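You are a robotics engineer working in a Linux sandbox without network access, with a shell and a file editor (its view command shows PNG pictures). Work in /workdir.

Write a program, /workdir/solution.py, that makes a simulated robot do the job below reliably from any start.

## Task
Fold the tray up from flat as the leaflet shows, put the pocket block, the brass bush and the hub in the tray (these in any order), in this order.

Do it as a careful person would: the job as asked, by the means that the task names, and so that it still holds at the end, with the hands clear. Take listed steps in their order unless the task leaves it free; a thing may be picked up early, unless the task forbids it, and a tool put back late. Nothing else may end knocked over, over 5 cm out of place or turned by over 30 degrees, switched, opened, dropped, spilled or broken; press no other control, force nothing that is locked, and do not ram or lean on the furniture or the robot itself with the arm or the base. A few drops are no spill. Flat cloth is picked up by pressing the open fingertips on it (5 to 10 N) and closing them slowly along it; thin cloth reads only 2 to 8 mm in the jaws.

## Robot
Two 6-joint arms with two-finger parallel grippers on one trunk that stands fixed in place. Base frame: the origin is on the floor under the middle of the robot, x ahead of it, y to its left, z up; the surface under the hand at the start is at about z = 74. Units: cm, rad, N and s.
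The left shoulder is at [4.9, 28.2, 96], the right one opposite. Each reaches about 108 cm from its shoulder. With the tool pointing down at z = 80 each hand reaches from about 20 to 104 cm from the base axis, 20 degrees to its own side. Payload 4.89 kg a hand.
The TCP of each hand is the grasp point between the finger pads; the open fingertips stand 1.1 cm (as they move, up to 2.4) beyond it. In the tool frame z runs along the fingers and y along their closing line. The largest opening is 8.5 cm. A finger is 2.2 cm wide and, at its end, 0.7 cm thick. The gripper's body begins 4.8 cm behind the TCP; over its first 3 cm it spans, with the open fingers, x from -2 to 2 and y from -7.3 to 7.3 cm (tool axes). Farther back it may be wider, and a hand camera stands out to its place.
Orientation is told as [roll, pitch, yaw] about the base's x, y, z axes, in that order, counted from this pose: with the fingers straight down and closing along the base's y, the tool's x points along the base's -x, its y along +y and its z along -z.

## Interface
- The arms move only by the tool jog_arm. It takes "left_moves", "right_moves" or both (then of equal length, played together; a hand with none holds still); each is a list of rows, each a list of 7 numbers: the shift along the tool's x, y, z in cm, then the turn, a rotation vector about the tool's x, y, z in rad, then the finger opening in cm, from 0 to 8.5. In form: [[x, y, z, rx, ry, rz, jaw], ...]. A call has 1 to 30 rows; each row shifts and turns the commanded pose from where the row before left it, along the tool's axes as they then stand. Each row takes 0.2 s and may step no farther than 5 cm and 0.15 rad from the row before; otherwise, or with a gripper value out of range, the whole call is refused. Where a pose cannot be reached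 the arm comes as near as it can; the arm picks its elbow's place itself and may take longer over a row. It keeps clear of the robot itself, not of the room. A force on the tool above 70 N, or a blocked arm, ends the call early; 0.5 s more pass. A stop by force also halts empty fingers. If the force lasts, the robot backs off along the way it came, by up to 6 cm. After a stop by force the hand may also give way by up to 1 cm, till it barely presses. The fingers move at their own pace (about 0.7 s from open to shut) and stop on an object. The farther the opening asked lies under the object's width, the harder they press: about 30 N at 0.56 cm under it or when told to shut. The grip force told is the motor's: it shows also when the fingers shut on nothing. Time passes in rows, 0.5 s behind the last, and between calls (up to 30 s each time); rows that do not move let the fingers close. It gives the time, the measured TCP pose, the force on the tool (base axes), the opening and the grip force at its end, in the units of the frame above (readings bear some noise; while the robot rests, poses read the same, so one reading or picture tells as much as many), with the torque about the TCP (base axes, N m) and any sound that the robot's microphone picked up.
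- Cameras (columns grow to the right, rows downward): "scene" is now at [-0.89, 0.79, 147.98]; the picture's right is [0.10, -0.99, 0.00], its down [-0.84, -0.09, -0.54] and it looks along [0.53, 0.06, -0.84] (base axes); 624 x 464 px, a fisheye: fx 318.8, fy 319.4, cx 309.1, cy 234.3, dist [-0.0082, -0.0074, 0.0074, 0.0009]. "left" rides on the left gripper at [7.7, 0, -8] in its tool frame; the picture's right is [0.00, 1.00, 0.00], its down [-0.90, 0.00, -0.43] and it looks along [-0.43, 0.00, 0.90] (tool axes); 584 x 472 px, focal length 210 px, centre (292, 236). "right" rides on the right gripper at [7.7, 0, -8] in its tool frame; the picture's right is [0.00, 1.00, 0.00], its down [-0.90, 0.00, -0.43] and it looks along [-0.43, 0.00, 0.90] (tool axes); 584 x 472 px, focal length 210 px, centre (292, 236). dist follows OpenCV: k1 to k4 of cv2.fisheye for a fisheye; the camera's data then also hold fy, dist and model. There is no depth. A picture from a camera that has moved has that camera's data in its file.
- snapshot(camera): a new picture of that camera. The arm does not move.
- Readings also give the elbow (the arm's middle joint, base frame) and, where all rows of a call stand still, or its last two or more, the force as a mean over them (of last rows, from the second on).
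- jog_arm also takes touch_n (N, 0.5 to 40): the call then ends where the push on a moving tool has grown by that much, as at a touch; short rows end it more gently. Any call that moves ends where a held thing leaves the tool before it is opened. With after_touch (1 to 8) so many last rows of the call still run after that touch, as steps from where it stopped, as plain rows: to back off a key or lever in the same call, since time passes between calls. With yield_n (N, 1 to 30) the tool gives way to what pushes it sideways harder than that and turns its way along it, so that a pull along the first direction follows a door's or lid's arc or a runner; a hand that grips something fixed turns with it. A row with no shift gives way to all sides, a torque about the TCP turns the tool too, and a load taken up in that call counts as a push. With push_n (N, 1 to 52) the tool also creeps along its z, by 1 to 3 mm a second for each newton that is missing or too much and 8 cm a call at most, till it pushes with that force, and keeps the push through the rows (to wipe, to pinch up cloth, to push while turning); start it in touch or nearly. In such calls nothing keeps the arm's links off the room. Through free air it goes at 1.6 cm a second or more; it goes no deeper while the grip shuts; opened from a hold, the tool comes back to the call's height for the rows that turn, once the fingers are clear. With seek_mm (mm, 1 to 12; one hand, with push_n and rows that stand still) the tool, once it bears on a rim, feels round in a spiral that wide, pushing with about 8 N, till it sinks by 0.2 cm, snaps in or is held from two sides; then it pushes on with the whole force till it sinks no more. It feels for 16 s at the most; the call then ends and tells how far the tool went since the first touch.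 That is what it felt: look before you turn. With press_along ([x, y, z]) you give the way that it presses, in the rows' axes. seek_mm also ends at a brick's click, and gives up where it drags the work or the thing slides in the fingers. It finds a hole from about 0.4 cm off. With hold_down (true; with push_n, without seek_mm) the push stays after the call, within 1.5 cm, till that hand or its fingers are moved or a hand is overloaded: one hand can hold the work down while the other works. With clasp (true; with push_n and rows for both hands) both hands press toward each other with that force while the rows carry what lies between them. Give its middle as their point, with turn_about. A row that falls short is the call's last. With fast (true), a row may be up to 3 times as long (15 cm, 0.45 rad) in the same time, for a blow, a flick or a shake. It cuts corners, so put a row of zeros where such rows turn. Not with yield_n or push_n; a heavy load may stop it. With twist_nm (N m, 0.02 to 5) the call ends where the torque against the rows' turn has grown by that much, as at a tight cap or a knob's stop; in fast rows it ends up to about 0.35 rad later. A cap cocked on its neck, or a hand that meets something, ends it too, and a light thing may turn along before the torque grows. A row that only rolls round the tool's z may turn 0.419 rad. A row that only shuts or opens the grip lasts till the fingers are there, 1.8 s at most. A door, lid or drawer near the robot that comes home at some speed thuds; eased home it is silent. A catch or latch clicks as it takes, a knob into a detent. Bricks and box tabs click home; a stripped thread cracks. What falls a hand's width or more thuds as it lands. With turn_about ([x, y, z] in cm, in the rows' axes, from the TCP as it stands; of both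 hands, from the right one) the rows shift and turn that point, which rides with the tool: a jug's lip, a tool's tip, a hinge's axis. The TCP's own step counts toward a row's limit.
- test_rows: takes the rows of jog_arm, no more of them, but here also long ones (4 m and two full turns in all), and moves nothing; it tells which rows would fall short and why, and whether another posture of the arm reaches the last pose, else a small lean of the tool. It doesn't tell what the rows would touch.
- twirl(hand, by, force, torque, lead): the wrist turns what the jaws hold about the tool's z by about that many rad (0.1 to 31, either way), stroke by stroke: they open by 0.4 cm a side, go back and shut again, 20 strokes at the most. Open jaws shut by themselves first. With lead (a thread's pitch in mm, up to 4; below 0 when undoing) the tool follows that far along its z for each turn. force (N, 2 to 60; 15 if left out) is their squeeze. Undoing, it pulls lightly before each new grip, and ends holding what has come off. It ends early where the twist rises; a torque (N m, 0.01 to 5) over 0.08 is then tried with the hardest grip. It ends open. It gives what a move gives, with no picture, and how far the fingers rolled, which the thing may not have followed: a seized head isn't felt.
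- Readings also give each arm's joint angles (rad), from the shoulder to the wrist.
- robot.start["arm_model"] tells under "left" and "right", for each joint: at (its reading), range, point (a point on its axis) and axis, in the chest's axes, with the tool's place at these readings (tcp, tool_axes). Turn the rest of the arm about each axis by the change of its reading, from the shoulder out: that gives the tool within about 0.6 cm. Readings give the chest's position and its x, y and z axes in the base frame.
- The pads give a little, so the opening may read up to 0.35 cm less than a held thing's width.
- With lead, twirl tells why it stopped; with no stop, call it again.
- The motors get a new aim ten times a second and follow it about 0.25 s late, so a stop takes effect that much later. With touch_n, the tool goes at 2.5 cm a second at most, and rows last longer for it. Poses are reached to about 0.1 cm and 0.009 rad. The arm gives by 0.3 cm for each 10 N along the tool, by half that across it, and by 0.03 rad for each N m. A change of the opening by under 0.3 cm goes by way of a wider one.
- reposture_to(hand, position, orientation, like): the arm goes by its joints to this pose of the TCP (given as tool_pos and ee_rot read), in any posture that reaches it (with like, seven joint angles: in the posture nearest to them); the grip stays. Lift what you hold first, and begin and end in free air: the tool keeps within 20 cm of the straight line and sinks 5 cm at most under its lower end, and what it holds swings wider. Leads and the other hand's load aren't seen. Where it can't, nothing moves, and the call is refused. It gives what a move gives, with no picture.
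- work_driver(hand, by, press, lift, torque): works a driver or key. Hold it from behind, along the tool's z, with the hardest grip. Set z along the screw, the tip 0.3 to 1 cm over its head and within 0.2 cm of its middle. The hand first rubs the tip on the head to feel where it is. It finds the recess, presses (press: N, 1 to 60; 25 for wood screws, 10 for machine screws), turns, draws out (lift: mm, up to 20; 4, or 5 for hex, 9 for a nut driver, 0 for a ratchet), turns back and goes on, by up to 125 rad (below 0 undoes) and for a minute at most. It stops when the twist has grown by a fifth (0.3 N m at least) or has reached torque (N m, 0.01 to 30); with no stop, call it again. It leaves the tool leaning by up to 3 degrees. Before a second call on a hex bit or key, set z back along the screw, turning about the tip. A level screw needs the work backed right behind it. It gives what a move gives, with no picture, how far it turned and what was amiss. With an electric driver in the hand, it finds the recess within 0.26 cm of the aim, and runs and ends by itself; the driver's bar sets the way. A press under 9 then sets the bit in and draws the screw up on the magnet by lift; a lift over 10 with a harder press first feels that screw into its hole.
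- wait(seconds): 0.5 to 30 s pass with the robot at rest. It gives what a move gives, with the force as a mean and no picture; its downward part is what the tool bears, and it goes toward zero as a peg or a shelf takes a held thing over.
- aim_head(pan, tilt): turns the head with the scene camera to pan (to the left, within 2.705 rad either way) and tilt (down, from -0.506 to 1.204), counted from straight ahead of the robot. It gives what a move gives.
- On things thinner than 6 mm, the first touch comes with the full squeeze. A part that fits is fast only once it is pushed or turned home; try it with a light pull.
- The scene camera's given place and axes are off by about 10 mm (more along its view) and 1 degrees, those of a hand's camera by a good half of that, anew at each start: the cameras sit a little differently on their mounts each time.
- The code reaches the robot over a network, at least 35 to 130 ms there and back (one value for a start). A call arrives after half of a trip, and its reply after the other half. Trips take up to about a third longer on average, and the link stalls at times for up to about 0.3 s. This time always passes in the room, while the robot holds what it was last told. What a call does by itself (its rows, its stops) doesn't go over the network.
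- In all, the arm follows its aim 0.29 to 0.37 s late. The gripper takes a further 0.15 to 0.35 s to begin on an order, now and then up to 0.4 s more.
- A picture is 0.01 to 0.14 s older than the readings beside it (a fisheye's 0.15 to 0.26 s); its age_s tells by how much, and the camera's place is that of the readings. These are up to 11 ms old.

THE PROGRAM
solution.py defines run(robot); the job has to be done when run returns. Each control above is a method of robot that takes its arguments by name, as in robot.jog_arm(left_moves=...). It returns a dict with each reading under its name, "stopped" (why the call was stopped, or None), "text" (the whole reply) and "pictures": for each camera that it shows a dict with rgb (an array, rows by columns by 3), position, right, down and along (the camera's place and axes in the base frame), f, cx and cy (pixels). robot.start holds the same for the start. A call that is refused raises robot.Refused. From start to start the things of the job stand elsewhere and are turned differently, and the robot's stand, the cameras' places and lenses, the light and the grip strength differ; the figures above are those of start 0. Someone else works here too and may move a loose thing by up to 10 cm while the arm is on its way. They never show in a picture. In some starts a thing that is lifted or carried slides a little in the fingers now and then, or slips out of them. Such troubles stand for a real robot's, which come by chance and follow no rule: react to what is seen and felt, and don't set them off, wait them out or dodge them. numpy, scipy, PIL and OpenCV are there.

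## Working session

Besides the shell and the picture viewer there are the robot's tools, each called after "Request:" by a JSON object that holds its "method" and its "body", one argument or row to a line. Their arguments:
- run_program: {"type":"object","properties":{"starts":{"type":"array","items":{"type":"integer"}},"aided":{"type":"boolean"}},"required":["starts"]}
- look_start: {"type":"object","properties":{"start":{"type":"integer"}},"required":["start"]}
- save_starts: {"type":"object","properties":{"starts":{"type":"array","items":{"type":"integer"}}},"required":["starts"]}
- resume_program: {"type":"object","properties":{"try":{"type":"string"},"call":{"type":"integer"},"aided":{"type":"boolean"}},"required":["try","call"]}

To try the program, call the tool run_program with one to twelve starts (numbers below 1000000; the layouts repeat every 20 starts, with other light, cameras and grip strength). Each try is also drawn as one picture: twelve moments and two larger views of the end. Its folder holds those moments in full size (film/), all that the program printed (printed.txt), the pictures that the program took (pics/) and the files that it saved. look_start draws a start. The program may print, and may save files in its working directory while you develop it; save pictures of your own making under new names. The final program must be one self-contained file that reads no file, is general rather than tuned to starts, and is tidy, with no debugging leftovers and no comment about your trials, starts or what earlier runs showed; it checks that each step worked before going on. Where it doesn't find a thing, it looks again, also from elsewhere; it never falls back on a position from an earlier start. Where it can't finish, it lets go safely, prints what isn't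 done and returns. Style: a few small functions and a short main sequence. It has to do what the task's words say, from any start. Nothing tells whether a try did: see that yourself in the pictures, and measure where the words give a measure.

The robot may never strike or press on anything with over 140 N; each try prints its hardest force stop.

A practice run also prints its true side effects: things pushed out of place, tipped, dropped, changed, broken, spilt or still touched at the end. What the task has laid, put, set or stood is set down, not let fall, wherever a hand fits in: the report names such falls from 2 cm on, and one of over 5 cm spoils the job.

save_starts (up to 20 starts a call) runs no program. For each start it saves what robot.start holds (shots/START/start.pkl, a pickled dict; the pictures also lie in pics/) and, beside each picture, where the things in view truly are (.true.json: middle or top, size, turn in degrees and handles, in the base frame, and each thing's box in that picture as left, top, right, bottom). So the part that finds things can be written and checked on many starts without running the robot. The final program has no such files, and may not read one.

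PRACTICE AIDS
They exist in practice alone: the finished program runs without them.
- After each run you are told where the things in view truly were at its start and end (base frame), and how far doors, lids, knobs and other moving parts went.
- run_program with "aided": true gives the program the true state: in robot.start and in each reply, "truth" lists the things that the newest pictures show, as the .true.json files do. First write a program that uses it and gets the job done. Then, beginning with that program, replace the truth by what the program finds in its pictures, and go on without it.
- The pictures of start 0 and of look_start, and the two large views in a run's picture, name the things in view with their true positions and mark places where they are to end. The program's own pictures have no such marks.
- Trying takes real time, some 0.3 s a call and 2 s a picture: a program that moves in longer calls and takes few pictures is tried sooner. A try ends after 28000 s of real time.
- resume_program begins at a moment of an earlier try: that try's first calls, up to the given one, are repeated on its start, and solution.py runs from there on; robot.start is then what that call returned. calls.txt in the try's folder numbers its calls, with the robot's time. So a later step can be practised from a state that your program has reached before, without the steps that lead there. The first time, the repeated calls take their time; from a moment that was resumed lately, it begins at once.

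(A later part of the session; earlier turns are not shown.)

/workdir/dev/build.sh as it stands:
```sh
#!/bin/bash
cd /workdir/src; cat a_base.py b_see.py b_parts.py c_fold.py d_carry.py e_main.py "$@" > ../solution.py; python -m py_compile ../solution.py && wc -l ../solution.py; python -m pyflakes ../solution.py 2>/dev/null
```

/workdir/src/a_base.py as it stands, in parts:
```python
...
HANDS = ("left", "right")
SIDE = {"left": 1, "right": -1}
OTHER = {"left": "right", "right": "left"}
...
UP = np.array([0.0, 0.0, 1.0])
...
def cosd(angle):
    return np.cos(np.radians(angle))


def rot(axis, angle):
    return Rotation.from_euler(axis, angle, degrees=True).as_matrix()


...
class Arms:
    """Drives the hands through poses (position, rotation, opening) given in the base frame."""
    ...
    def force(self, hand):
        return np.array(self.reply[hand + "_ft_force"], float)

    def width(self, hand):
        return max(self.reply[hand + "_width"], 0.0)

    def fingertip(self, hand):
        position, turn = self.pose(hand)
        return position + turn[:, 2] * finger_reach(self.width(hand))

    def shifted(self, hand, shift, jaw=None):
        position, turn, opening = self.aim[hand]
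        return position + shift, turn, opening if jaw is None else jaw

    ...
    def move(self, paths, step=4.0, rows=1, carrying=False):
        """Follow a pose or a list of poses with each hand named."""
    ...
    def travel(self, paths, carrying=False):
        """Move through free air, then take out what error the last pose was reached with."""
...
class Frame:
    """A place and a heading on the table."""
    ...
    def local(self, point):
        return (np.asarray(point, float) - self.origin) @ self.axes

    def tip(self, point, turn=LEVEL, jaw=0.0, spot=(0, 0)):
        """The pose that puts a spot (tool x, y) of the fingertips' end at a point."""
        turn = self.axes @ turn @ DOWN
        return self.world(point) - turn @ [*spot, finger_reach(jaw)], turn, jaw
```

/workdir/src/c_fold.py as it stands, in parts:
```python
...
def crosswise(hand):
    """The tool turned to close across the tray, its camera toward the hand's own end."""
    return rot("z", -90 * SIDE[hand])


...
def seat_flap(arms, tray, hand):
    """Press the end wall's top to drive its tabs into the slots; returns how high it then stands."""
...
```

```bash
cd /workdir; sed -n 150,162p runs/032_start7/calls.txt; cat > src/x_exp.py <<'E'

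import sys
def things(r):
    tr=r.get('truth',[]); return {t['name']:t for t in (tr if isinstance(tr,list) else tr['things'])}
def fm(v,d): return ' '.join(f'{x:.{d}f}' for x in v)
def setup(robot,jaws):
    robot.start.setdefault('chest position',[0,0,96]); robot.start['arm_model']={h:{'point':[[6,42*SIDE[h],0]]} for h in HANDS}
    arms=Arms(robot)
    for h in HANDS: arms.aim[h]=(*arms.aim[h][:2],jaws.get(h,arms.aim[h][2]))
    return arms
def peek(arms,tray,tag,h='left',name='left',cams=None):
    T={}
    for cam in cams or (OTHER[h],h,'scene'):
        T.update(things(arms.robot.snapshot(camera=cam)))
        keys=[f'tray {name} {k}' for k in('outer wall','wall top','inner wall')]
        if all(k in T for k in keys): break
    o,t,i=[T[k]['now'] if k in T else np.nan for k in keys]
    u=5.1*cosd(o)+0.65*cosd(o+t)+5.1*cosd(o+t+i)
    ex=' '.join(f"{T[k]['now']:.1f}" if k in T else '-' for k in ('tray front wall','tray back wall',f'tray {name} front ear',f'tray {name} back ear'))
    print(f"{tag:7s} {o:.1f} {t:.1f} {i:.1f} u {u:.3f} | {ex} | tip {fm(tray.local(arms.fingertip(h)),2)} F {fm(arms.force(h)@tray.axes,0)} w {arms.width(h):.2f}/{arms.reply[h+'_gripper_force']:.0f} clicks {arms.clicks}")
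E
cat > src/x1.py <<'E'
def run(robot):
    arms=setup(robot,{'left':3.05,'right':6.5}); tray=Frame([42.3,0.5,74],-23.0); hand='left'; s=1
    def at(u, z, jaw): return tray.tip([0, s * (10.85 + u), z], jaw=jaw, spot=(0, -s * jaw / 2))
    peek(arms,tray,'start')
    for u, z in ((-2.3, 0.8), (-1.7, 0.9), (-1.2, 0.95), (-0.7, 0.95)):
        arms.move({hand: at(u, z, 0.15 - u)}, rows=3); peek(arms,tray,f'u{u}')
    arms.move({hand: arms.shifted(hand, 0, 0.0)}, rows=4); peek(arms,tray,'shut')
    arms.move({hand: arms.shifted(hand, 0, 0.75)}, rows=4); peek(arms,tray,'light')
    for k in range(3):
        arms.move({hand: arms.shifted(hand, -0.3 * UP)}, rows=2); peek(arms,tray,'down')
    arms.move({hand: arms.shifted(hand, 0,1.15)}, rows=4); peek(arms,tray,'1.15')
    arms.move({hand: arms.shifted(hand, 0.4*UP,1.6)}, rows=4); peek(arms,tray,'1.6')
    arms.move({hand: arms.shifted(hand, 0.4*UP,4)}, rows=4); peek(arms,tray,'4')
E
dev/build.sh x_exp.py x1.py
```

```text
150 338.2 s jog_arm
151 339.1 s jog_arm
152 340.4 s jog_arm
153 341.8 s jog_arm
154 343.8 s jog_arm
155 345.1 s jog_arm
156 346.6 s jog_arm
157 348.8 s jog_arm
158 350.3 s jog_arm
159 352.5 s jog_arm
160 354.3 s jog_arm
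161 357.4 s jog_arm
162 358.9 s jog_arm
1161 ../solution.py
```

Request:
{"method": "resume_program", "body": {
  "try": "032_start7",
  "call": 153,
  "aided": true
}}

```text
start 7: the program ran to its end; ended at 361 s after 25 calls; force stops 0; side effects: despatch right front ear is still touched; despatch right back ear is still touched; picture: runs/033_start7/film.png
truly, at the start (base frame, cm): tray middle [42.3, 0.5, 74.1], turned -112.0 degrees; pocket block middle [49.9, 28.8, 75.1], turned -177.0 degrees; tray inside top [42.7, 0.4, 74.3], turned -112.0 degrees; brass bush middle [47.1, -43.9, 75.6], turned 144.0 degrees; hub middle [59.5, -35.1, 75.3], turned 20.0 degrees; tray leaflet middle [68.3, -5.1, 87.3], turned -100.0 degrees; tray left back ear middle [55.3, 9.5, 74.1], turned to 0.0 degrees (shut 90.0, open 0.0); tray left outer wall middle [47.4, 12.9, 74.1], turned to 0.0 degrees (shut 90.0, open 0.0); tray left wall top middle [48.5, 15.6, 74.1], turned to 0.0 degrees (shut 90.0, open 0.0); tray back wall middle [50.4, -2.8, 74.1], turned to 0.0 degrees (shut 90.0, open 0.0); tray left inner wall middle [49.6, 18.2, 74.1], turned to 0.0 degrees (shut 90.0, open 0.0); tray left front ear middle [39.4, 16.0, 74.1], turned to 0.0 degrees (shut 90.0, open 0.0); tray front wall middle [34.3, 3.8, 74.1], turned to 0.0 degrees (shut 90.0, open 0.0); tray right back ear middle [45.3, -14.9, 74.1], turned to 0.0 degrees (shut 90.0, open 0.0); tray right outer wall middle [37.3, -11.9, 74.1], turned to 0.0 degrees (shut 90.0, open 0.0); tray right inner wall middle [35.1, -17.2, 74.1], turned to 0.0 degrees (shut 90.0, open 0.0)
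truly, at the end (base frame, cm): tray middle [42.4, 0.6, 74.2], turned -113.0 degrees; pocket block middle [49.9, 28.8, 75.1], turned -177.0 degrees; tray inside top [42.7, 0.4, 74.3], turned -113.0 degrees; brass bush middle [47.1, -43.9, 75.6], turned 144.0 degrees; hub middle [59.5, -35.1, 75.3], turned 20.0 degrees; tray left inner wall middle [46.3, 9.8, 77.0], turned to 106.9 degrees (shut 90.0, open 0.0); tray left outer wall middle [46.6, 10.5, 76.8], turned to 89.7 degrees (shut 90.0, open 0.0); tray left wall top middle [46.5, 10.2, 79.4], turned to 69.9 degrees (shut 90.0, open 0.0); tray left front ear middle [43.4, 11.5, 76.5], turned to 89.6 degrees (shut 90.0, open 0.0); tray left back ear middle [49.6, 8.9, 76.5], turned to 89.6 degrees (shut 90.0, open 0.0); tray right back ear middle [41.3, -10.5, 76.5], turned to 88.7 degrees (shut 90.0, open 0.0); tray right front ear middle [35.1, -7.9, 76.5], turned to 86.8 degrees (shut 90.0, open 0.0); tray right outer wall middle [37.1, -11.8, 74.2], turned to 1.0 degrees (shut 90.0, open 0.0); tray right wall top middle [35.9, -14.4, 74.2], turned to -0.0 degrees (shut 90.0, open 0.0); tray right inner wall middle [34.8, -17.0, 74.3], turned to -0.0 degrees (shut 90.0, open 0.0); tray front wall middle [36.8, 2.9, 76.7], turned to 91.8 degrees (shut 90.0, open 0.0)
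truly, parts that move: tray left back ear turns from 90 (shut) to 0 (open) degrees: 0 at the start, -0.9 to 149.6 on the way, 89.6 at the end; tray left outer wall turns from 90 (shut) to 0 (open) degrees: 0 at the start, -0.2 to 90.5 on the way, 89.7 at the end; tray left wall top turns from 90 (shut) to 0 (open) degrees: 0 at the start, 0 to 98.6 on the way, 69.9 at the end; tray back wall turns from 90 (shut) to 0 (open) degrees: 0 at the start, 0 to 134.6 on the way, 90.6 at the end; tray left inner wall turns from 90 (shut) to 0 (open) degrees: 0 at the start, 0 to 109.9 on the way, 106.9 at the end; tray left front ear turns from 90 (shut) to 0 (open) degrees: 0 at the start, 0 to 149.6 on the way, 89.6 at the end; tray front wall turns from 90 (shut) to 0 (open) degrees: 0 at the start, 0 to 132.9 on the way, 91.8 at the end; tray right back ear turns from 90 (shut) to 0 (open) degrees: 0 at the start, -0.9 to 149.3 on the way, 88.7 at the end
start   89.4 98.0 45.7 u -3.653 | 91.5 - 89.6 89.6 | tip -0.08 9.36 0.51 F -0 -2 1 w 4.53/0 clicks 0
u-2.3   89.2 97.9 61.0 u -2.476 | 91.5 - 89.5 89.5 | tip -0.03 9.62 0.84 F 1 -5 -2 w 2.73/5 clicks 0
u-1.7   88.7 83.8 82.1 u -1.883 | 91.5 - 89.5 89.5 | tip -0.05 9.93 0.91 F -2 -3 -1 w 2.18/7 clicks 0
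u-1.2   89.0 75.9 94.6 u -1.468 | 91.5 - 89.5 89.5 | tip -0.05 10.13 0.95 F -0 -5 0 w 1.75/11 clicks 0
u-0.7   89.9 69.6 109.6 u -0.680 | 91.7 - 89.6 89.6 | tip -0.11 10.52 0.97 F 0 -2 -1 w 0.95/4 clicks 0
shut    89.9 70.2 109.9 u -0.602 | 91.7 - 89.6 89.6 | tip -0.17 10.58 0.90 F 1 -2 -2 w 0.95/23 clicks 0
light   89.9 70.1 109.6 u -0.638 | 91.7 - 89.6 89.6 | tip -0.13 10.56 0.97 F -1 -3 -1 w 1.00/5 clicks 0
down    90.0 70.1 109.9 u -0.611 | 91.7 - 89.6 89.6 | tip -0.06 10.61 0.69 F -1 -1 -0 w 0.95/5 clicks 0
down    90.0 70.1 109.9 u -0.611 | 91.7 - 89.6 89.6 | tip -0.03 10.61 0.44 F 0 0 1 w 0.95/4 clicks 0
down    90.0 70.1 109.9 u -0.611 | 91.7 - 89.6 89.6 | tip -0.05 10.60 0.35 F -1 -0 5 w 0.95/4 clicks 0
1.15    89.8 69.5 108.7 u -0.768 | 91.7 - 89.6 89.6 | tip -0.09 10.58 0.36 F -0 -1 -0 w 1.16/0 clicks 0
1.6     89.7 69.8 107.3 u -0.867 | 91.8 - 89.6 89.6 | tip -0.04 10.62 0.51 F -1 -0 1 w 1.55/0 clicks 0
4       89.7 69.9 106.9 u -0.894 | 91.8 - 89.6 89.6 | tip -0.01 10.54 0.96 F 0 0 0 w 4.01/0 clicks 0
```

```bash
cd /workdir; cat > src/x1.py <<'E'
def run(robot):
    arms=setup(robot,{'left':3.05,'right':6.5}); tray=Frame([42.3,0.5,74],-23.0); hand='left'; s=1
    def at(u, z, jaw): return tray.tip([0, s * (10.85 + u), z], jaw=jaw, spot=(0, -s * jaw / 2))
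    for u, z in ((-2.3, 0.8), (-1.7, 0.9), (-1.2, 0.95), (-0.7, 0.95)):
        arms.move({hand: at(u, z, 0.15 - u)}, rows=3)
    peek(arms,tray,f'u{u}')
    for k in range(4):
        arms.move({'right': arms.shifted('right', 0.15*UP)}, rows=2); peek(arms,tray,'ease'); print('      ',fm(arms.force('right'),0))
    arms.move({hand: arms.shifted(hand, -0.3 * UP)}, rows=2); peek(arms,tray,'down')
    arms.move({hand: arms.shifted(hand, 0, 0.5)}, rows=4); peek(arms,tray,'0.5')
    arms.move({hand: arms.shifted(hand, -0.4 * UP)}, rows=2); peek(arms,tray,'down')
    arms.move({hand: arms.shifted(hand, 0,1.0)}, rows=4); peek(arms,tray,'1.0')
    arms.move({hand: arms.shifted(hand, 0.4*UP,1.6)}, rows=4); peek(arms,tray,'1.6')
E
dev/build.sh x_exp.py x1.py
```

```text
1161 ../solution.py
```

Request:
{"method": "resume_program", "body": {
  "try": "032_start7",
  "call": 153,
  "aided": true
}}

```text
start 7: the program ran to its end; ended at 360 s after 23 calls; force stops 0; side effects: despatch right front ear is still touched; despatch right back ear is still touched; picture: runs/034_start7/film.png
truly, at the start (base frame, cm): tray middle [42.3, 0.5, 74.1], turned -112.0 degrees; pocket block middle [49.9, 28.8, 75.1], turned -177.0 degrees; tray inside top [42.7, 0.4, 74.3], turned -112.0 degrees; brass bush middle [47.1, -43.9, 75.6], turned 144.0 degrees; hub middle [59.5, -35.1, 75.3], turned 20.0 degrees; tray leaflet middle [68.3, -5.1, 87.3], turned -100.0 degrees; tray left back ear middle [55.3, 9.5, 74.1], turned to 0.0 degrees (shut 90.0, open 0.0); tray left outer wall middle [47.4, 12.9, 74.1], turned to 0.0 degrees (shut 90.0, open 0.0); tray left wall top middle [48.5, 15.6, 74.1], turned to 0.0 degrees (shut 90.0, open 0.0); tray back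 wall middle [50.4, -2.8, 74.1], turned to 0.0 degrees (shut 90.0, open 0.0); tray left inner wall middle [49.6, 18.2, 74.1], turned to 0.0 degrees (shut 90.0, open 0.0); tray left front ear middle [39.4, 16.0, 74.1], turned to 0.0 degrees (shut 90.0, open 0.0); tray front wall middle [34.3, 3.8, 74.1], turned to 0.0 degrees (shut 90.0, open 0.0); tray right back ear middle [45.3, -14.9, 74.1], turned to 0.0 degrees (shut 90.0, open 0.0); tray right outer wall middle [37.3, -11.9, 74.1], turned to 0.0 degrees (shut 90.0, open 0.0); tray right inner wall middle [35.1, -17.2, 74.1], turned to 0.0 degrees (shut 90.0, open 0.0)
truly, at the end (base frame, cm): tray middle [42.3, 0.6, 74.2], turned -113.0 degrees; pocket block middle [49.9, 28.8, 75.1], turned -177.0 degrees; tray inside top [42.7, 0.4, 74.3], turned -113.0 degrees; brass bush middle [47.1, -43.9, 75.6], turned 144.0 degrees; tray left inner wall middle [46.4, 9.9, 77.0], turned to 108.8 degrees (shut 90.0, open 0.0); tray left outer wall middle [46.6, 10.5, 76.7], turned to 89.8 degrees (shut 90.0, open 0.0); tray left wall top middle [46.5, 10.2, 79.4], turned to 69.9 degrees (shut 90.0, open 0.0); tray left front ear middle [43.4, 11.6, 76.5], turned to 89.6 degrees (shut 90.0, open 0.0); tray left back ear middle [49.6, 8.9, 76.5], turned to 89.6 degrees (shut 90.0, open 0.0); tray right back ear middle [41.2, -10.5, 76.5], turned to 86.5 degrees (shut 90.0, open 0.0); tray right front ear middle [35.0, -7.9, 76.5], turned to 84.4 degrees (shut 90.0, open 0.0); tray right outer wall middle [37.0, -11.7, 74.2], turned to 1.0 degrees (shut 90.0, open 0.0); tray right wall top middle [35.9, -14.4, 74.2], turned to -0.0 degrees (shut 90.0, open 0.0); tray right inner wall middle [34.8, -17.0, 74.3], turned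 to -0.0 degrees (shut 90.0, open 0.0); tray front wall middle [36.8, 3.0, 76.7], turned to 91.7 degrees (shut 90.0, open 0.0); tray back wall middle [47.9, -1.8, 76.7], turned to 91.7 degrees (shut 90.0, open 0.0)
truly, parts that move: tray left back ear turns from 90 (shut) to 0 (open) degrees: 0 at the start, 0 to 89.6 on the way, 89.6 at the end; tray left outer wall turns from 90 (shut) to 0 (open) degrees: 0 at the start, 0 to 89.9 on the way, 89.8 at the end; tray left wall top turns from 90 (shut) to 0 (open) degrees: 0 at the start, 0 to 98 on the way, 69.9 at the end; tray back wall turns from 90 (shut) to 0 (open) degrees: 0 at the start, 0 to 91.7 on the way, 91.7 at the end; tray left inner wall turns from 90 (shut) to 0 (open) degrees: 0 at the start, 0 to 109.7 on the way, 108.8 at the end; tray left front ear turns from 90 (shut) to 0 (open) degrees: 0 at the start, 0 to 89.6 on the way, 89.6 at the end; tray front wall turns from 90 (shut) to 0 (open) degrees: 0 at the start, 0 to 91.7 on the way, 91.7 at the end; tray right back ear turns from 90 (shut) to 0 (open) degrees: 0 at the start, 0 to 90.9 on the way, 86.5 at the end
u-0.7   89.9 70.0 109.3 u -0.673 | 91.7 91.7 - 89.6 | tip -0.13 10.54 0.94 F 0 -3 -1 w 1.00/4 clicks 0
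ease    89.9 70.0 109.3 u -0.673 | 91.7 91.7 - 89.6 | tip -0.12 10.55 0.94 F 0 -3 -2 w 1.00/4 clicks 0
       2 -2 18
ease    89.9 69.9 109.3 u -0.681 | 91.7 91.7 89.6 89.6 | tip -0.11 10.57 0.95 F -1 -3 -2 w 1.00/4 clicks 0
       3 1 14
ease    89.9 69.9 109.3 u -0.681 | 91.7 91.7 - 89.6 | tip -0.10 10.57 0.96 F -1 -3 -1 w 1.00/4 clicks 0
       2 1 10
ease    89.9 69.9 109.3 u -0.681 | 91.7 91.7 - 89.6 | tip -0.09 10.59 0.96 F -1 -3 -1 w 1.06/4 clicks 0
       2 -1 8
down    89.9 70.1 109.4 u -0.655 | 91.7 91.7 89.6 89.6 | tip -0.10 10.64 0.69 F -0 0 0 w 0.99/2 clicks 0
0.5     89.9 70.4 109.7 u -0.603 | 91.7 91.7 89.6 89.6 | tip -0.11 10.65 0.65 F 0 0 -1 w 0.97/15 clicks 0
down    89.9 70.5 109.5 u -0.612 | 91.7 91.7 89.6 89.6 | tip -0.09 10.63 0.36 F -0 2 -1 w 0.91/14 clicks 0
1.0     89.9 69.9 109.2 u -0.690 | 91.7 91.7 89.6 89.6 | tip -0.07 10.56 0.36 F -1 1 0 w 1.05/2 clicks 0
1.6     89.8 69.9 108.8 u -0.725 | 91.7 91.7 89.6 89.6 | tip 0.01 10.60 0.68 F 0 1 -0 w 1.61/0 clicks 0
```

```bash
cd /workdir; ls runs/034_start7/pics | grep png | tail -8; python - <<'E'
import cv2,glob,numpy as np,pickle
fs=sorted(glob.glob('runs/034_start7/pics/*right.png')); a=cv2.imread(fs[-1])[::-1,::-1]
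fs=sorted(glob.glob('runs/034_start7/pics/*left.png')); b=cv2.imread(fs[-1])[::-1,::-1]
cv2.imwrite('mine/m.png',np.hstack([cv2.resize(a[40:300,140:440],None,fx=2.6,fy=2.6,interpolation=cv2.INTER_CUBIC)[:670],cv2.resize(b,None,fx=1.42,fy=1.42)[:670]]))
E
```

```text
197_right.png
199_right.png
201_right.png
203_right.png
206_right.png
208_right.png
210_right.png
212_right.pngTraceback (most recent call last):
  File "<stdin>", line 3, in <module>
IndexError: list index out of range
```

```bash
cd /workdir; python - <<'E'
import cv2,glob,numpy as np,pickle
fs=sorted(glob.glob('runs/034_start7/pics/*right.png')); a=cv2.imread(fs[-1])[::-1,::-1]
b=cv2.imread(sorted(glob.glob('runs/034_start7/film/*'))[-1]); print(b.shape, sorted(glob.glob('runs/034_start7/film/*'))[-3:])
cv2.imwrite('mine/m.png',cv2.resize(a,None,fx=2,fy=2,interpolation=cv2.INTER_CUBIC))
E
```

```text
(400, 640, 3) ['runs/034_start7/film/09_360s.png', 'runs/034_start7/film/10_360s.png', 'runs/034_start7/film/11_360s.png']
```

View /workdir/mine/m.png

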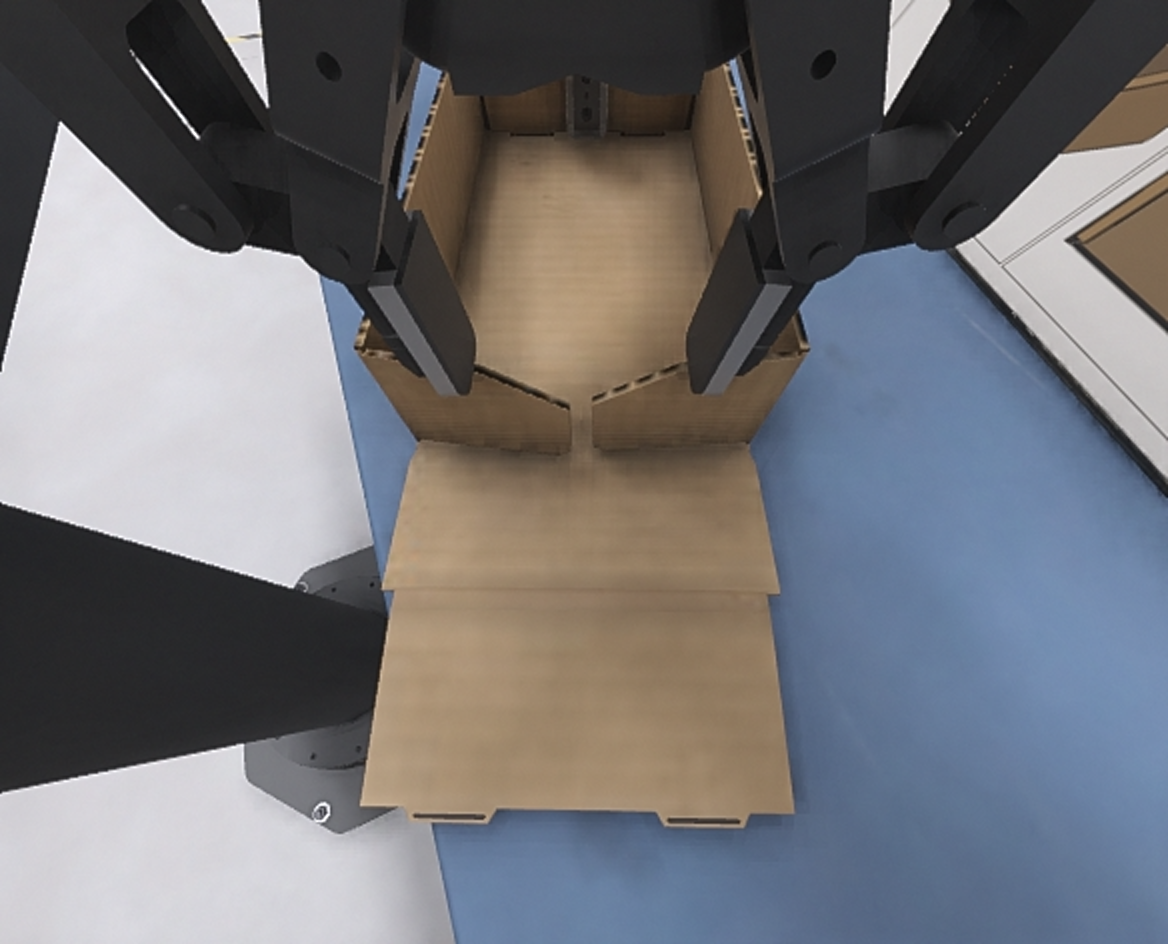

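```bash
cd /workdir; cat > src/x1.py <<'E'
def run(robot):
    arms=setup(robot,{'left':3.05,'right':6.5}); tray=Frame([42.3,0.5,74],-23.0); hand='left'; s=1
    def at(u, z, jaw): return tray.tip([0, s * (10.85 + u), z], jaw=jaw, spot=(0, -s * jaw / 2))
    for u, z in ((-2.3, 0.8), (-1.7, 0.9), (-1.2, 0.95), (-0.7, 0.95)):
        arms.move({hand: at(u, z, 0.15 - u)}, rows=3)
    peek(arms,tray,f'u{u}')
    for k in range(4):
        arms.move({'right': arms.shifted('right', 0.35*UP)}, rows=2); peek(arms,tray,'ease'); print('      ',fm(arms.force('right'),0))
    arms.move({hand: arms.shifted(hand, -0.3 * UP)}, rows=2); peek(arms,tray,'down')
    arms.move({hand: arms.shifted(hand, 0, 0.5)}, rows=4); peek(arms,tray,'0.5')
    arms.move({hand: arms.shifted(hand, -0.4 * UP)}, rows=1); peek(arms,tray,'down')
    arms.move({hand: arms.shifted(hand, 0,1.0)}, rows=4); peek(arms,tray,'1.0')
    arms.move({hand: arms.shifted(hand, 0.4*UP,1.6)}, rows=4); peek(arms,tray,'1.6')
    arms.move({hand: [arms.shifted(hand, 0,4),arms.shifted(hand, 9*UP,4)]}, rows=4); peek(arms,tray,'out')
    print(seat_flap(arms,tray,hand)); peek(arms,tray,'seat')
E
dev/build.sh x_exp.py x1.py
```

```text
1163 ../solution.py
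```

Request:
{"method": "resume_program", "body": {
  "try": "032_start7",
  "call": 153,
  "aided": true
}}

```text
start 7: the program ran to its end; ended at 374 s after 30 calls; force stops 0; side effects: none; picture: runs/035_start7/film.png
truly, at the start (base frame, cm): tray middle [42.3, 0.5, 74.1], turned -112.0 degrees; pocket block middle [49.9, 28.8, 75.1], turned -177.0 degrees; tray inside top [42.7, 0.4, 74.3], turned -112.0 degrees; brass bush middle [47.1, -43.9, 75.6], turned 144.0 degrees; hub middle [59.5, -35.1, 75.3], turned 20.0 degrees; tray leaflet middle [68.3, -5.1, 87.3], turned -100.0 degrees; tray left back ear middle [55.3, 9.5, 74.1], turned to 0.0 degrees (shut 90.0, open 0.0); tray left outer wall middle [47.4, 12.9, 74.1], turned to 0.0 degrees (shut 90.0, open 0.0); tray left wall top middle [48.5, 15.6, 74.1], turned to 0.0 degrees (shut 90.0, open 0.0); tray back wall middle [50.4, -2.8, 74.1], turned to 0.0 degrees (shut 90.0, open 0.0); tray left inner wall middle [49.6, 18.2, 74.1], turned to 0.0 degrees (shut 90.0, open 0.0); tray left front ear middle [39.4, 16.0, 74.1], turned to 0.0 degrees (shut 90.0, open 0.0); tray front wall middle [34.3, 3.8, 74.1], turned to 0.0 degrees (shut 90.0, open 0.0); tray right back ear middle [45.3, -14.9, 74.1], turned to 0.0 degrees (shut 90.0, open 0.0); tray right outer wall middle [37.3, -11.9, 74.1], turned to 0.0 degrees (shut 90.0, open 0.0); tray right inner wall middle [35.1, -17.2, 74.1], turned to 0.0 degrees (shut 90.0, open 0.0)
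truly, at the end (base frame, cm): tray middle [42.5, 0.4, 74.1], turned -113.0 degrees; pocket block middle [49.9, 28.8, 75.1], turned -177.0 degrees; tray inside top [42.9, 0.3, 74.3], turned -113.0 degrees; brass bush middle [47.1, -43.9, 75.6], turned 144.0 degrees; tray left inner wall middle [46.9, 11.0, 79.6], turned to 64.9 degrees (shut 90.0, open 0.0); tray right front ear middle [34.6, -8.0, 77.0], turned to 81.6 degrees (shut 90.0, open 0.0); tray right back ear middle [41.9, -11.1, 77.0], turned to 82.6 degrees (shut 90.0, open 0.0); tray left wall top middle [47.9, 13.3, 78.5], turned to 45.5 degrees (shut 90.0, open 0.0); tray right outer wall middle [37.3, -11.9, 74.2], turned to 0.7 degrees (shut 90.0, open 0.0); tray left front ear middle [43.0, 11.8, 77.1], turned to 87.4 degrees (shut 90.0, open 0.0); tray left back ear middle [50.3, 8.8, 77.0], turned to 84.3 degrees (shut 90.0, open 0.0); tray left outer wall middle [47.3, 11.9, 76.2], turned to 52.1 degrees (shut 90.0, open 0.0); tray right wall top middle [36.2, -14.6, 74.2], turned to 1.2 degrees (shut 90.0, open 0.0); tray right inner wall middle [35.1, -17.2, 74.4], turned to 1.3 degrees (shut 90.0, open 0.0); tray front wall middle [36.4, 3.0, 76.7], turned to 78.9 degrees (shut 90.0, open 0.0); tray back wall middle [48.6, -2.1, 76.7], turned to 80.0 degrees (shut 90.0, open 0.0)
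truly, parts that move: tray left back ear turns from 90 (shut) to 0 (open) degrees: 0 at the start, 0 to 90.3 on the way, 84.3 at the end; tray left outer wall turns from 90 (shut) to 0 (open) degrees: 0 at the start, 0 to 90 on the way, 52.1 at the end; tray left wall top turns from 90 (shut) to 0 (open) degrees: 0 at the start, 0 to 98 on the way, 45.5 at the end; tray back wall turns from 90 (shut) to 0 (open) degrees: 0 at the start, 0 to 91.7 on the way, 80 at the end; tray left inner wall turns from 90 (shut) to 0 (open) degrees: 0 at the start, 0 to 109.5 on the way, 64.9 at the end; tray left front ear turns from 90 (shut) to 0 (open) degrees: 0 at the start, 0 to 93.4 on the way, 87.4 at the end; tray front wall turns from 90 (shut) to 0 (open) degrees: 0 at the start, 0 to 91.7 on the way, 78.9 at the end; tray right back ear turns from 90 (shut) to 0 (open) degrees: 0 at the start, 0 to 90.9 on the way, 82.6 at the end
u-0.7   89.9 70.1 109.1 u -0.682 | 91.7 91.7 - 89.6 | tip -0.11 10.54 0.94 F 2 -3 -1 w 1.01/4 clicks 0
ease    89.9 70.2 109.1 u -0.673 | 91.7 91.7 89.6 89.6 | tip -0.12 10.56 0.93 F 0 -2 -2 w 1.01/4 clicks 0
       3 -1 14
ease    89.9 70.2 109.1 u -0.673 | 91.7 91.7 89.6 89.6 | tip -0.10 10.59 0.95 F -0 -3 -2 w 1.01/4 clicks 0
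       2 -0 7
ease    89.9 70.3 109.1 u -0.665 | 91.6 91.7 89.6 89.6 | tip -0.06 10.58 0.89 F 0 0 -1 w 1.01/3 clicks 0
       -0 1 0
ease    89.9 70.3 109.1 u -0.665 | 91.6 91.7 89.6 89.6 | tip -0.06 10.58 0.90 F -0 0 -1 w 1.01/3 clicks 0
       -0 0 -1
down    89.9 70.3 109.3 u -0.647 | 91.6 91.7 89.6 89.6 | tip -0.01 10.48 0.70 F -0 -0 0 w 0.96/2 clicks 0
0.5     90.0 70.6 109.5 u -0.604 | 91.5 91.7 89.6 89.6 | tip -0.01 10.48 0.68 F -1 -0 -1 w 0.90/15 clicks 0
down    90.0 70.7 109.4 u -0.605 | 91.5 91.7 89.6 89.6 | tip -0.08 10.58 0.30 F -0 -1 0 w 0.90/15 clicks 0
1.0     89.7 69.8 107.1 u -0.885 | 83.3 91.5 89.5 89.6 | tip -0.08 10.58 0.31 F -1 -1 4 w 1.17/3 clicks 0
1.6     89.1 72.2 99.5 u -1.351 | 82.9 82.9 89.5 89.5 | tip -0.05 10.50 0.59 F 0 -0 -0 w 1.66/2 clicks 0
out     52.2 52.9 62.1 u -2.017 | 79.2 80.1 85.5 86.0 | tip -0.14 10.63 9.89 F -0 0 0 w 4.06/0 clicks 0
5.54077345190548
seat    52.1 45.5 64.9 u -1.817 | 78.9 80.0 87.4 84.3 | tip -0.02 10.42 8.84 F 0 -0 1 w 0.00/20 clicks 0
```

```bash
cd /workdir; cat > src/x1.py <<'E'
def run(robot):
    arms=setup(robot,{'left':3.05,'right':6.5}); tray=Frame([42.3,0.5,74],-23.0); hand='left'; s=1
    def at(u, z, jaw): return tray.tip([0, s * (10.85 + u), z], jaw=jaw, spot=(0, -s * jaw / 2))
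    arms.move({'right': arms.shifted('right', 0.3*UP)}, rows=2)
    for u, z in ((-2.3, 0.8), (-1.7, 1.2), (-1.2, 1.6)):
        arms.move({hand: at(u, z, 0.15 - u)}, rows=3)
    peek(arms,tray,f'u{u}')
    for k in range(1,15):
        arms.move({hand: at(-1.2+0.05*k,1.6-0.085*k,1.35)}, rows=1); peek(arms,tray,f'{-1.2+0.05*k:.2f}')
    arms.move({hand: at(-0.7,0.5,0.85)}, rows=4); peek(arms,tray,'pinch')
    arms.move({hand: [arms.shifted(hand, 0,1.3),arms.shifted(hand, 0,4),arms.shifted(hand, 9*UP,4)]}, rows=4); peek(arms,tray,'out')
E
dev/build.sh x_exp.py x1.py
```

```text
1159 ../solution.py
```

Request:
{"method": "resume_program", "body": {
  "try": "032_start7",
  "call": 153,
  "aided": true
}}

```text
start 7: the program ran to its end; ended at 366 s after 37 calls; force stops 0; side effects: despatch right front ear is still touched; despatch right back ear is still touched; picture: runs/036_start7/film.png
truly, at the start (base frame, cm): tray middle [42.3, 0.5, 74.1], turned -112.0 degrees; pocket block middle [49.9, 28.8, 75.1], turned -177.0 degrees; tray inside top [42.7, 0.4, 74.3], turned -112.0 degrees; brass bush middle [47.1, -43.9, 75.6], turned 144.0 degrees; hub middle [59.5, -35.1, 75.3], turned 20.0 degrees; tray leaflet middle [68.3, -5.1, 87.3], turned -100.0 degrees; tray left back ear middle [55.3, 9.5, 74.1], turned to 0.0 degrees (shut 90.0, open 0.0); tray left outer wall middle [47.4, 12.9, 74.1], turned to 0.0 degrees (shut 90.0, open 0.0); tray left wall top middle [48.5, 15.6, 74.1], turned to 0.0 degrees (shut 90.0, open 0.0); tray back wall middle [50.4, -2.8, 74.1], turned to 0.0 degrees (shut 90.0, open 0.0); tray left inner wall middle [49.6, 18.2, 74.1], turned to 0.0 degrees (shut 90.0, open 0.0); tray left front ear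 middle [39.4, 16.0, 74.1], turned to 0.0 degrees (shut 90.0, open 0.0); tray front wall middle [34.3, 3.8, 74.1], turned to 0.0 degrees (shut 90.0, open 0.0); tray right back ear middle [45.3, -14.9, 74.1], turned to 0.0 degrees (shut 90.0, open 0.0); tray right outer wall middle [37.3, -11.9, 74.1], turned to 0.0 degrees (shut 90.0, open 0.0); tray right inner wall middle [35.1, -17.2, 74.1], turned to 0.0 degrees (shut 90.0, open 0.0)
truly, at the end (base frame, cm): tray middle [42.5, 0.9, 74.2], turned -113.0 degrees; pocket block middle [49.9, 28.8, 75.1], turned -177.0 degrees; tray inside top [42.9, 0.7, 74.3], turned -113.0 degrees; brass bush middle [47.1, -43.9, 75.6], turned 144.0 degrees; tray right back ear middle [41.2, -10.6, 76.5], turned to 79.1 degrees (shut 90.0, open 0.0); tray right front ear middle [34.9, -7.9, 76.5], turned to 76.7 degrees (shut 90.0, open 0.0); tray left wall top middle [46.7, 10.5, 79.4], turned to 70.2 degrees (shut 90.0, open 0.0); tray right outer wall middle [37.2, -11.4, 74.2], turned to 1.1 degrees (shut 90.0, open 0.0); tray right wall top middle [36.0, -14.0, 74.2], turned to -0.0 degrees (shut 90.0, open 0.0); tray left inner wall middle [46.5, 10.2, 77.0], turned to 108.6 degrees (shut 90.0, open 0.0); tray left outer wall middle [46.8, 10.8, 76.8], turned to 89.8 degrees (shut 90.0, open 0.0); tray left front ear middle [43.6, 11.9, 76.5], turned to 89.6 degrees (shut 90.0, open 0.0); tray right inner wall middle [34.9, -16.6, 74.3], turned to -0.0 degrees (shut 90.0, open 0.0); tray left back ear middle [49.8, 9.2, 76.5], turned to 89.6 degrees (shut 90.0, open 0.0); tray back wall middle [48.1, -1.5, 76.7], turned to 91.7 degrees (shut 90.0, open 0.0); tray front wall middle [36.9, 3.3, 76.7], turned to 91.7 degrees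 (shut 90.0, open 0.0)
truly, parts that move: tray left back ear turns from 90 (shut) to 0 (open) degrees: 0 at the start, 0 to 89.6 on the way, 89.6 at the end; tray left outer wall turns from 90 (shut) to 0 (open) degrees: 0 at the start, 0 to 89.9 on the way, 89.8 at the end; tray left wall top turns from 90 (shut) to 0 (open) degrees: 0 at the start, 0 to 98 on the way, 70.2 at the end; tray back wall turns from 90 (shut) to 0 (open) degrees: 0 at the start, 0 to 91.7 on the way, 91.7 at the end; tray left inner wall turns from 90 (shut) to 0 (open) degrees: 0 at the start, 0 to 108.9 on the way, 108.6 at the end; tray left front ear turns from 90 (shut) to 0 (open) degrees: 0 at the start, 0 to 89.6 on the way, 89.6 at the end; tray front wall turns from 90 (shut) to 0 (open) degrees: 0 at the start, 0 to 91.7 on the way, 91.7 at the end; tray right back ear turns from 90 (shut) to 0 (open) degrees: 0 at the start, 0 to 90.9 on the way, 79.1 at the end
u-1.2   89.0 75.5 95.2 u -1.449 | 91.5 91.5 - - | tip -0.16 10.30 1.61 F 0 -4 -1 w 1.76/11 clicks 0
-1.15   89.0 75.0 96.1 u -1.413 | 91.5 91.5 - - | tip -0.16 10.36 1.51 F 1 -4 0 w 1.72/10 clicks 0
-1.10   89.1 74.9 96.2 u -1.413 | 91.5 91.5 - - | tip -0.17 10.35 1.41 F -1 -4 -1 w 1.72/10 clicks 0
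-1.05   89.1 74.8 96.5 u -1.395 | 91.5 91.5 - - | tip -0.17 10.37 1.33 F -0 -4 -0 w 1.72/10 clicks 0
-1.00   89.1 74.6 96.8 u -1.386 | 91.5 91.5 - - | tip -0.17 10.39 1.21 F -1 -5 0 w 1.67/9 clicks 0
-0.95   89.1 74.1 97.8 u -1.340 | 91.5 91.5 - - | tip -0.10 10.46 1.20 F 0 -7 -0 w 1.64/8 clicks 0
-0.90   89.2 73.7 98.4 u -1.321 | 91.5 91.5 - - | tip -0.13 10.50 1.07 F 0 -7 -0 w 1.60/7 clicks 0
-0.85   89.2 73.4 98.9 u -1.303 | 91.5 91.5 - - | tip -0.13 10.51 1.06 F 0 -7 -0 w 1.60/7 clicks 0
-0.80   89.2 73.2 99.3 u -1.285 | 91.5 91.5 - - | tip -0.05 10.58 0.93 F -1 -5 0 w 1.60/6 clicks 0
-0.75   89.2 72.8 100.2 u -1.239 | 91.5 91.7 - - | tip -0.07 10.60 0.81 F 1 -7 -0 w 1.56/5 clicks 0
-0.70   89.3 72.5 100.6 u -1.230 | 91.5 91.7 - - | tip -0.03 10.65 0.73 F 1 -8 -0 w 1.51/5 clicks 0
-0.65   89.3 72.3 101.2 u -1.194 | 91.7 91.7 - - | tip -0.02 10.69 0.63 F 0 -8 0 w 1.47/4 clicks 0
-0.60   89.3 72.1 101.5 u -1.184 | 91.7 91.7 - - | tip -0.08 10.72 0.55 F 0 -6 1 w 1.47/4 clicks 0
-0.55   89.3 72.0 101.7 u -1.175 | 91.7 91.7 - - | tip 0.01 10.76 0.55 F -0 -7 -0 w 1.42/4 clicks 0
-0.50   89.4 71.9 102.0 u -1.157 | 91.7 91.7 - 89.5 | tip -0.04 10.86 0.39 F -1 -7 -0 w 1.42/4 clicks 0
pinch   89.9 69.8 108.9 u -0.725 | 91.7 91.7 89.6 89.6 | tip -0.06 10.95 0.50 F 0 7 0 w 1.05/5 clicks 0
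out     89.8 70.2 108.6 u -0.718 | 91.7 91.7 89.6 89.6 | tip -0.04 10.74 9.69 F -0 0 0 w 4.06/0 clicks 0
```

```bash
cd /workdir; cat > src/x1.py <<'E'
def run(robot):
    arms=setup(robot,{'left':3.05,'right':6.5}); tray=Frame([42.3,0.5,74],-23.0); hand='left'; s=1
    def at(u, z, jaw): return tray.tip([0, s * (10.85 + u), z], jaw=jaw, spot=(0, -s * jaw / 2))
    def top(z,x=0): return tray.tip([x, 10.3, z], crosswise(hand))
    arms.move({'right': arms.shifted('right', 0.3*UP)}, rows=2)
    for u, z in ((-2.3, 0.6), (-1.7, 0.65), (-1.2, 0.7), (-0.7,0.7)):
        arms.move({hand: at(u, z, 0.15 - u)}, rows=3)
    peek(arms,tray,f'u{u}')
    for rep in range(2):
        arms.move({hand: arms.shifted(hand, 0, 0.0)}, rows=4); peek(arms,tray,'shut')
        arms.move({hand: arms.shifted(hand, 0,1.3)}, rows=4); peek(arms,tray,'1.3')
    arms.move({hand: [arms.shifted(hand, 0,4),arms.shifted(hand, 9*UP,4)]}, rows=4); peek(arms,tray,'out')
    arms.travel({hand:[top(9),top(6.2)]})
    for z in (5.2,4.7,4.2,3.7):
        arms.move({hand:top(z)},rows=3); peek(arms,tray,f'z{z}')
    arms.move({hand:top(9)},rows=3); peek(arms,tray,'off')
    arms.travel({hand:tray.tip([0,1.5,9],rot('x',35)@rot('z',90),8.5)}); robot.snapshot(camera='left')
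E
dev/build.sh x_exp.py x1.py; sed -i 's/    arms.travel({hand:tray.tip(\[0,1.5,9\].*$//' src/x1.py; dev/build.sh x_exp.py x1.py
```

```text
1165 ../solution.py
1165 ../solution.py
```

Request:
{"method": "resume_program", "body": {
  "try": "032_start7",
  "call": 153,
  "aided": true
}}

```text
start 7: the program ran to its end; ended at 370 s after 27 calls; force stops 0; side effects: despatch right front ear is still touched; despatch right back ear is still touched; picture: runs/037_start7/film.png
truly, at the start (base frame, cm): tray middle [42.3, 0.5, 74.1], turned -112.0 degrees; pocket block middle [49.9, 28.8, 75.1], turned -177.0 degrees; tray inside top [42.7, 0.4, 74.3], turned -112.0 degrees; brass bush middle [47.1, -43.9, 75.6], turned 144.0 degrees; hub middle [59.5, -35.1, 75.3], turned 20.0 degrees; tray leaflet middle [68.3, -5.1, 87.3], turned -100.0 degrees; tray left back ear middle [55.3, 9.5, 74.1], turned to 0.0 degrees (shut 90.0, open 0.0); tray left outer wall middle [47.4, 12.9, 74.1], turned to 0.0 degrees (shut 90.0, open 0.0); tray left wall top middle [48.5, 15.6, 74.1], turned to 0.0 degrees (shut 90.0, open 0.0); tray back wall middle [50.4, -2.8, 74.1], turned to 0.0 degrees (shut 90.0, open 0.0); tray left inner wall middle [49.6, 18.2, 74.1], turned to 0.0 degrees (shut 90.0, open 0.0); tray left front ear middle [39.4, 16.0, 74.1], turned to 0.0 degrees (shut 90.0, open 0.0); tray front wall middle [34.3, 3.8, 74.1], turned to 0.0 degrees (shut 90.0, open 0.0); tray right back ear middle [45.3, -14.9, 74.1], turned to 0.0 degrees (shut 90.0, open 0.0); tray right outer wall middle [37.3, -11.9, 74.1], turned to 0.0 degrees (shut 90.0, open 0.0); tray right inner wall middle [35.1, -17.2, 74.1], turned to 0.0 degrees (shut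 90.0, open 0.0)
truly, at the end (base frame, cm): tray middle [42.3, 0.6, 74.2], turned -113.0 degrees; pocket block middle [49.9, 28.8, 75.1], turned -177.0 degrees; tray inside top [42.7, 0.5, 74.3], turned -113.0 degrees; brass bush middle [47.1, -43.9, 75.6], turned 144.0 degrees; tray right back ear middle [41.2, -10.6, 76.5], turned to 85.4 degrees (shut 90.0, open 0.0); tray right front ear middle [35.0, -8.0, 76.5], turned to 83.6 degrees (shut 90.0, open 0.0); tray left wall top middle [46.4, 10.3, 79.4], turned to 72.1 degrees (shut 90.0, open 0.0); tray right outer wall middle [37.0, -11.7, 74.2], turned to 1.0 degrees (shut 90.0, open 0.0); tray right wall top middle [35.9, -14.4, 74.2], turned to -0.0 degrees (shut 90.0, open 0.0); tray left inner wall middle [46.3, 9.9, 77.0], turned to 106.7 degrees (shut 90.0, open 0.0); tray left outer wall middle [46.6, 10.6, 76.7], turned to 89.6 degrees (shut 90.0, open 0.0); tray left front ear middle [43.3, 11.6, 76.5], turned to 89.6 degrees (shut 90.0, open 0.0); tray left back ear middle [49.5, 9.0, 76.5], turned to 89.6 degrees (shut 90.0, open 0.0); tray right inner wall middle [34.8, -17.0, 74.3], turned to -0.0 degrees (shut 90.0, open 0.0); tray back wall middle [47.9, -1.8, 76.7], turned to 91.8 degrees (shut 90.0, open 0.0); tray front wall middle [36.7, 3.0, 76.7], turned to 91.7 degrees (shut 90.0, open 0.0)
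truly, parts that move: tray left back ear turns from 90 (shut) to 0 (open) degrees: 0 at the start, 0 to 89.6 on the way, 89.6 at the end; tray left outer wall turns from 90 (shut) to 0 (open) degrees: 0 at the start, 0 to 90 on the way, 89.6 at the end; tray left wall top turns from 90 (shut) to 0 (open) degrees: 0 at the start, 0 to 98 on the way, 72.1 at the end; tray back wall turns from 90 (shut) to 0 (open) degrees: 0 at the start, 0 to 91.8 on the way, 91.8 at the end; tray left inner wall turns from 90 (shut) to 0 (open) degrees: 0 at the start, 0 to 110 on the way, 106.7 at the end; tray left front ear turns from 90 (shut) to 0 (open) degrees: 0 at the start, 0 to 89.6 on the way, 89.6 at the end; tray front wall turns from 90 (shut) to 0 (open) degrees: 0 at the start, 0 to 91.7 on the way, 91.7 at the end; tray right back ear turns from 90 (shut) to 0 (open) degrees: 0 at the start, 0 to 90.9 on the way, 85.4 at the end
u-0.7   90.0 69.7 110.0 u -0.636 | 91.7 91.7 89.6 89.6 | tip -0.09 10.52 0.70 F 0 -4 -1 w 0.95/2 clicks 0
shut    89.9 70.1 110.0 u -0.602 | 91.7 91.7 89.6 89.6 | tip -0.15 10.55 0.66 F -1 -3 -2 w 0.94/25 clicks 0
1.3     89.9 69.7 109.0 u -0.725 | 91.7 91.7 89.6 89.6 | tip -0.16 10.68 0.74 F -0 -1 -0 w 1.33/1 clicks 0
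shut    89.9 70.4 109.7 u -0.603 | 91.7 91.7 89.6 89.6 | tip -0.18 10.62 0.70 F 0 -3 0 w 0.92/27 clicks 0
1.3     89.8 70.0 108.7 u -0.726 | 91.7 91.8 89.6 89.6 | tip -0.18 10.61 0.70 F 0 0 -0 w 1.31/0 clicks 0
out     89.8 70.1 108.6 u -0.726 | 91.7 91.8 89.6 89.6 | tip 0.07 10.63 9.86 F -1 0 -0 w 4.05/0 clicks 0
z5.2    89.8 70.3 108.5 u -0.718 | 91.7 91.8 89.6 89.6 | tip 0.03 10.32 5.58 F -1 -0 10 w 0.00/17 clicks 0
z4.7    89.7 71.2 107.6 u -0.721 | 91.7 91.8 89.6 89.6 | tip 0.04 10.31 5.55 F -5 -0 21 w 0.00/18 clicks 0
z4.2    89.6 72.2 106.7 u -0.715 | 91.7 91.8 89.6 89.6 | tip 0.05 10.32 5.53 F -8 -3 34 w 0.00/17 clicks 0
z3.7    89.5 73.0 105.8 u -0.727 | 91.7 91.8 89.5 89.5 | tip 0.05 10.34 5.51 F -13 1 49 w 0.00/17 clicks 0
off     89.6 72.1 106.7 u -0.724 | 91.7 91.8 89.6 89.6 | tip -0.05 10.42 9.03 F -1 -0 -1 w 0.00/20 clicks 0
```

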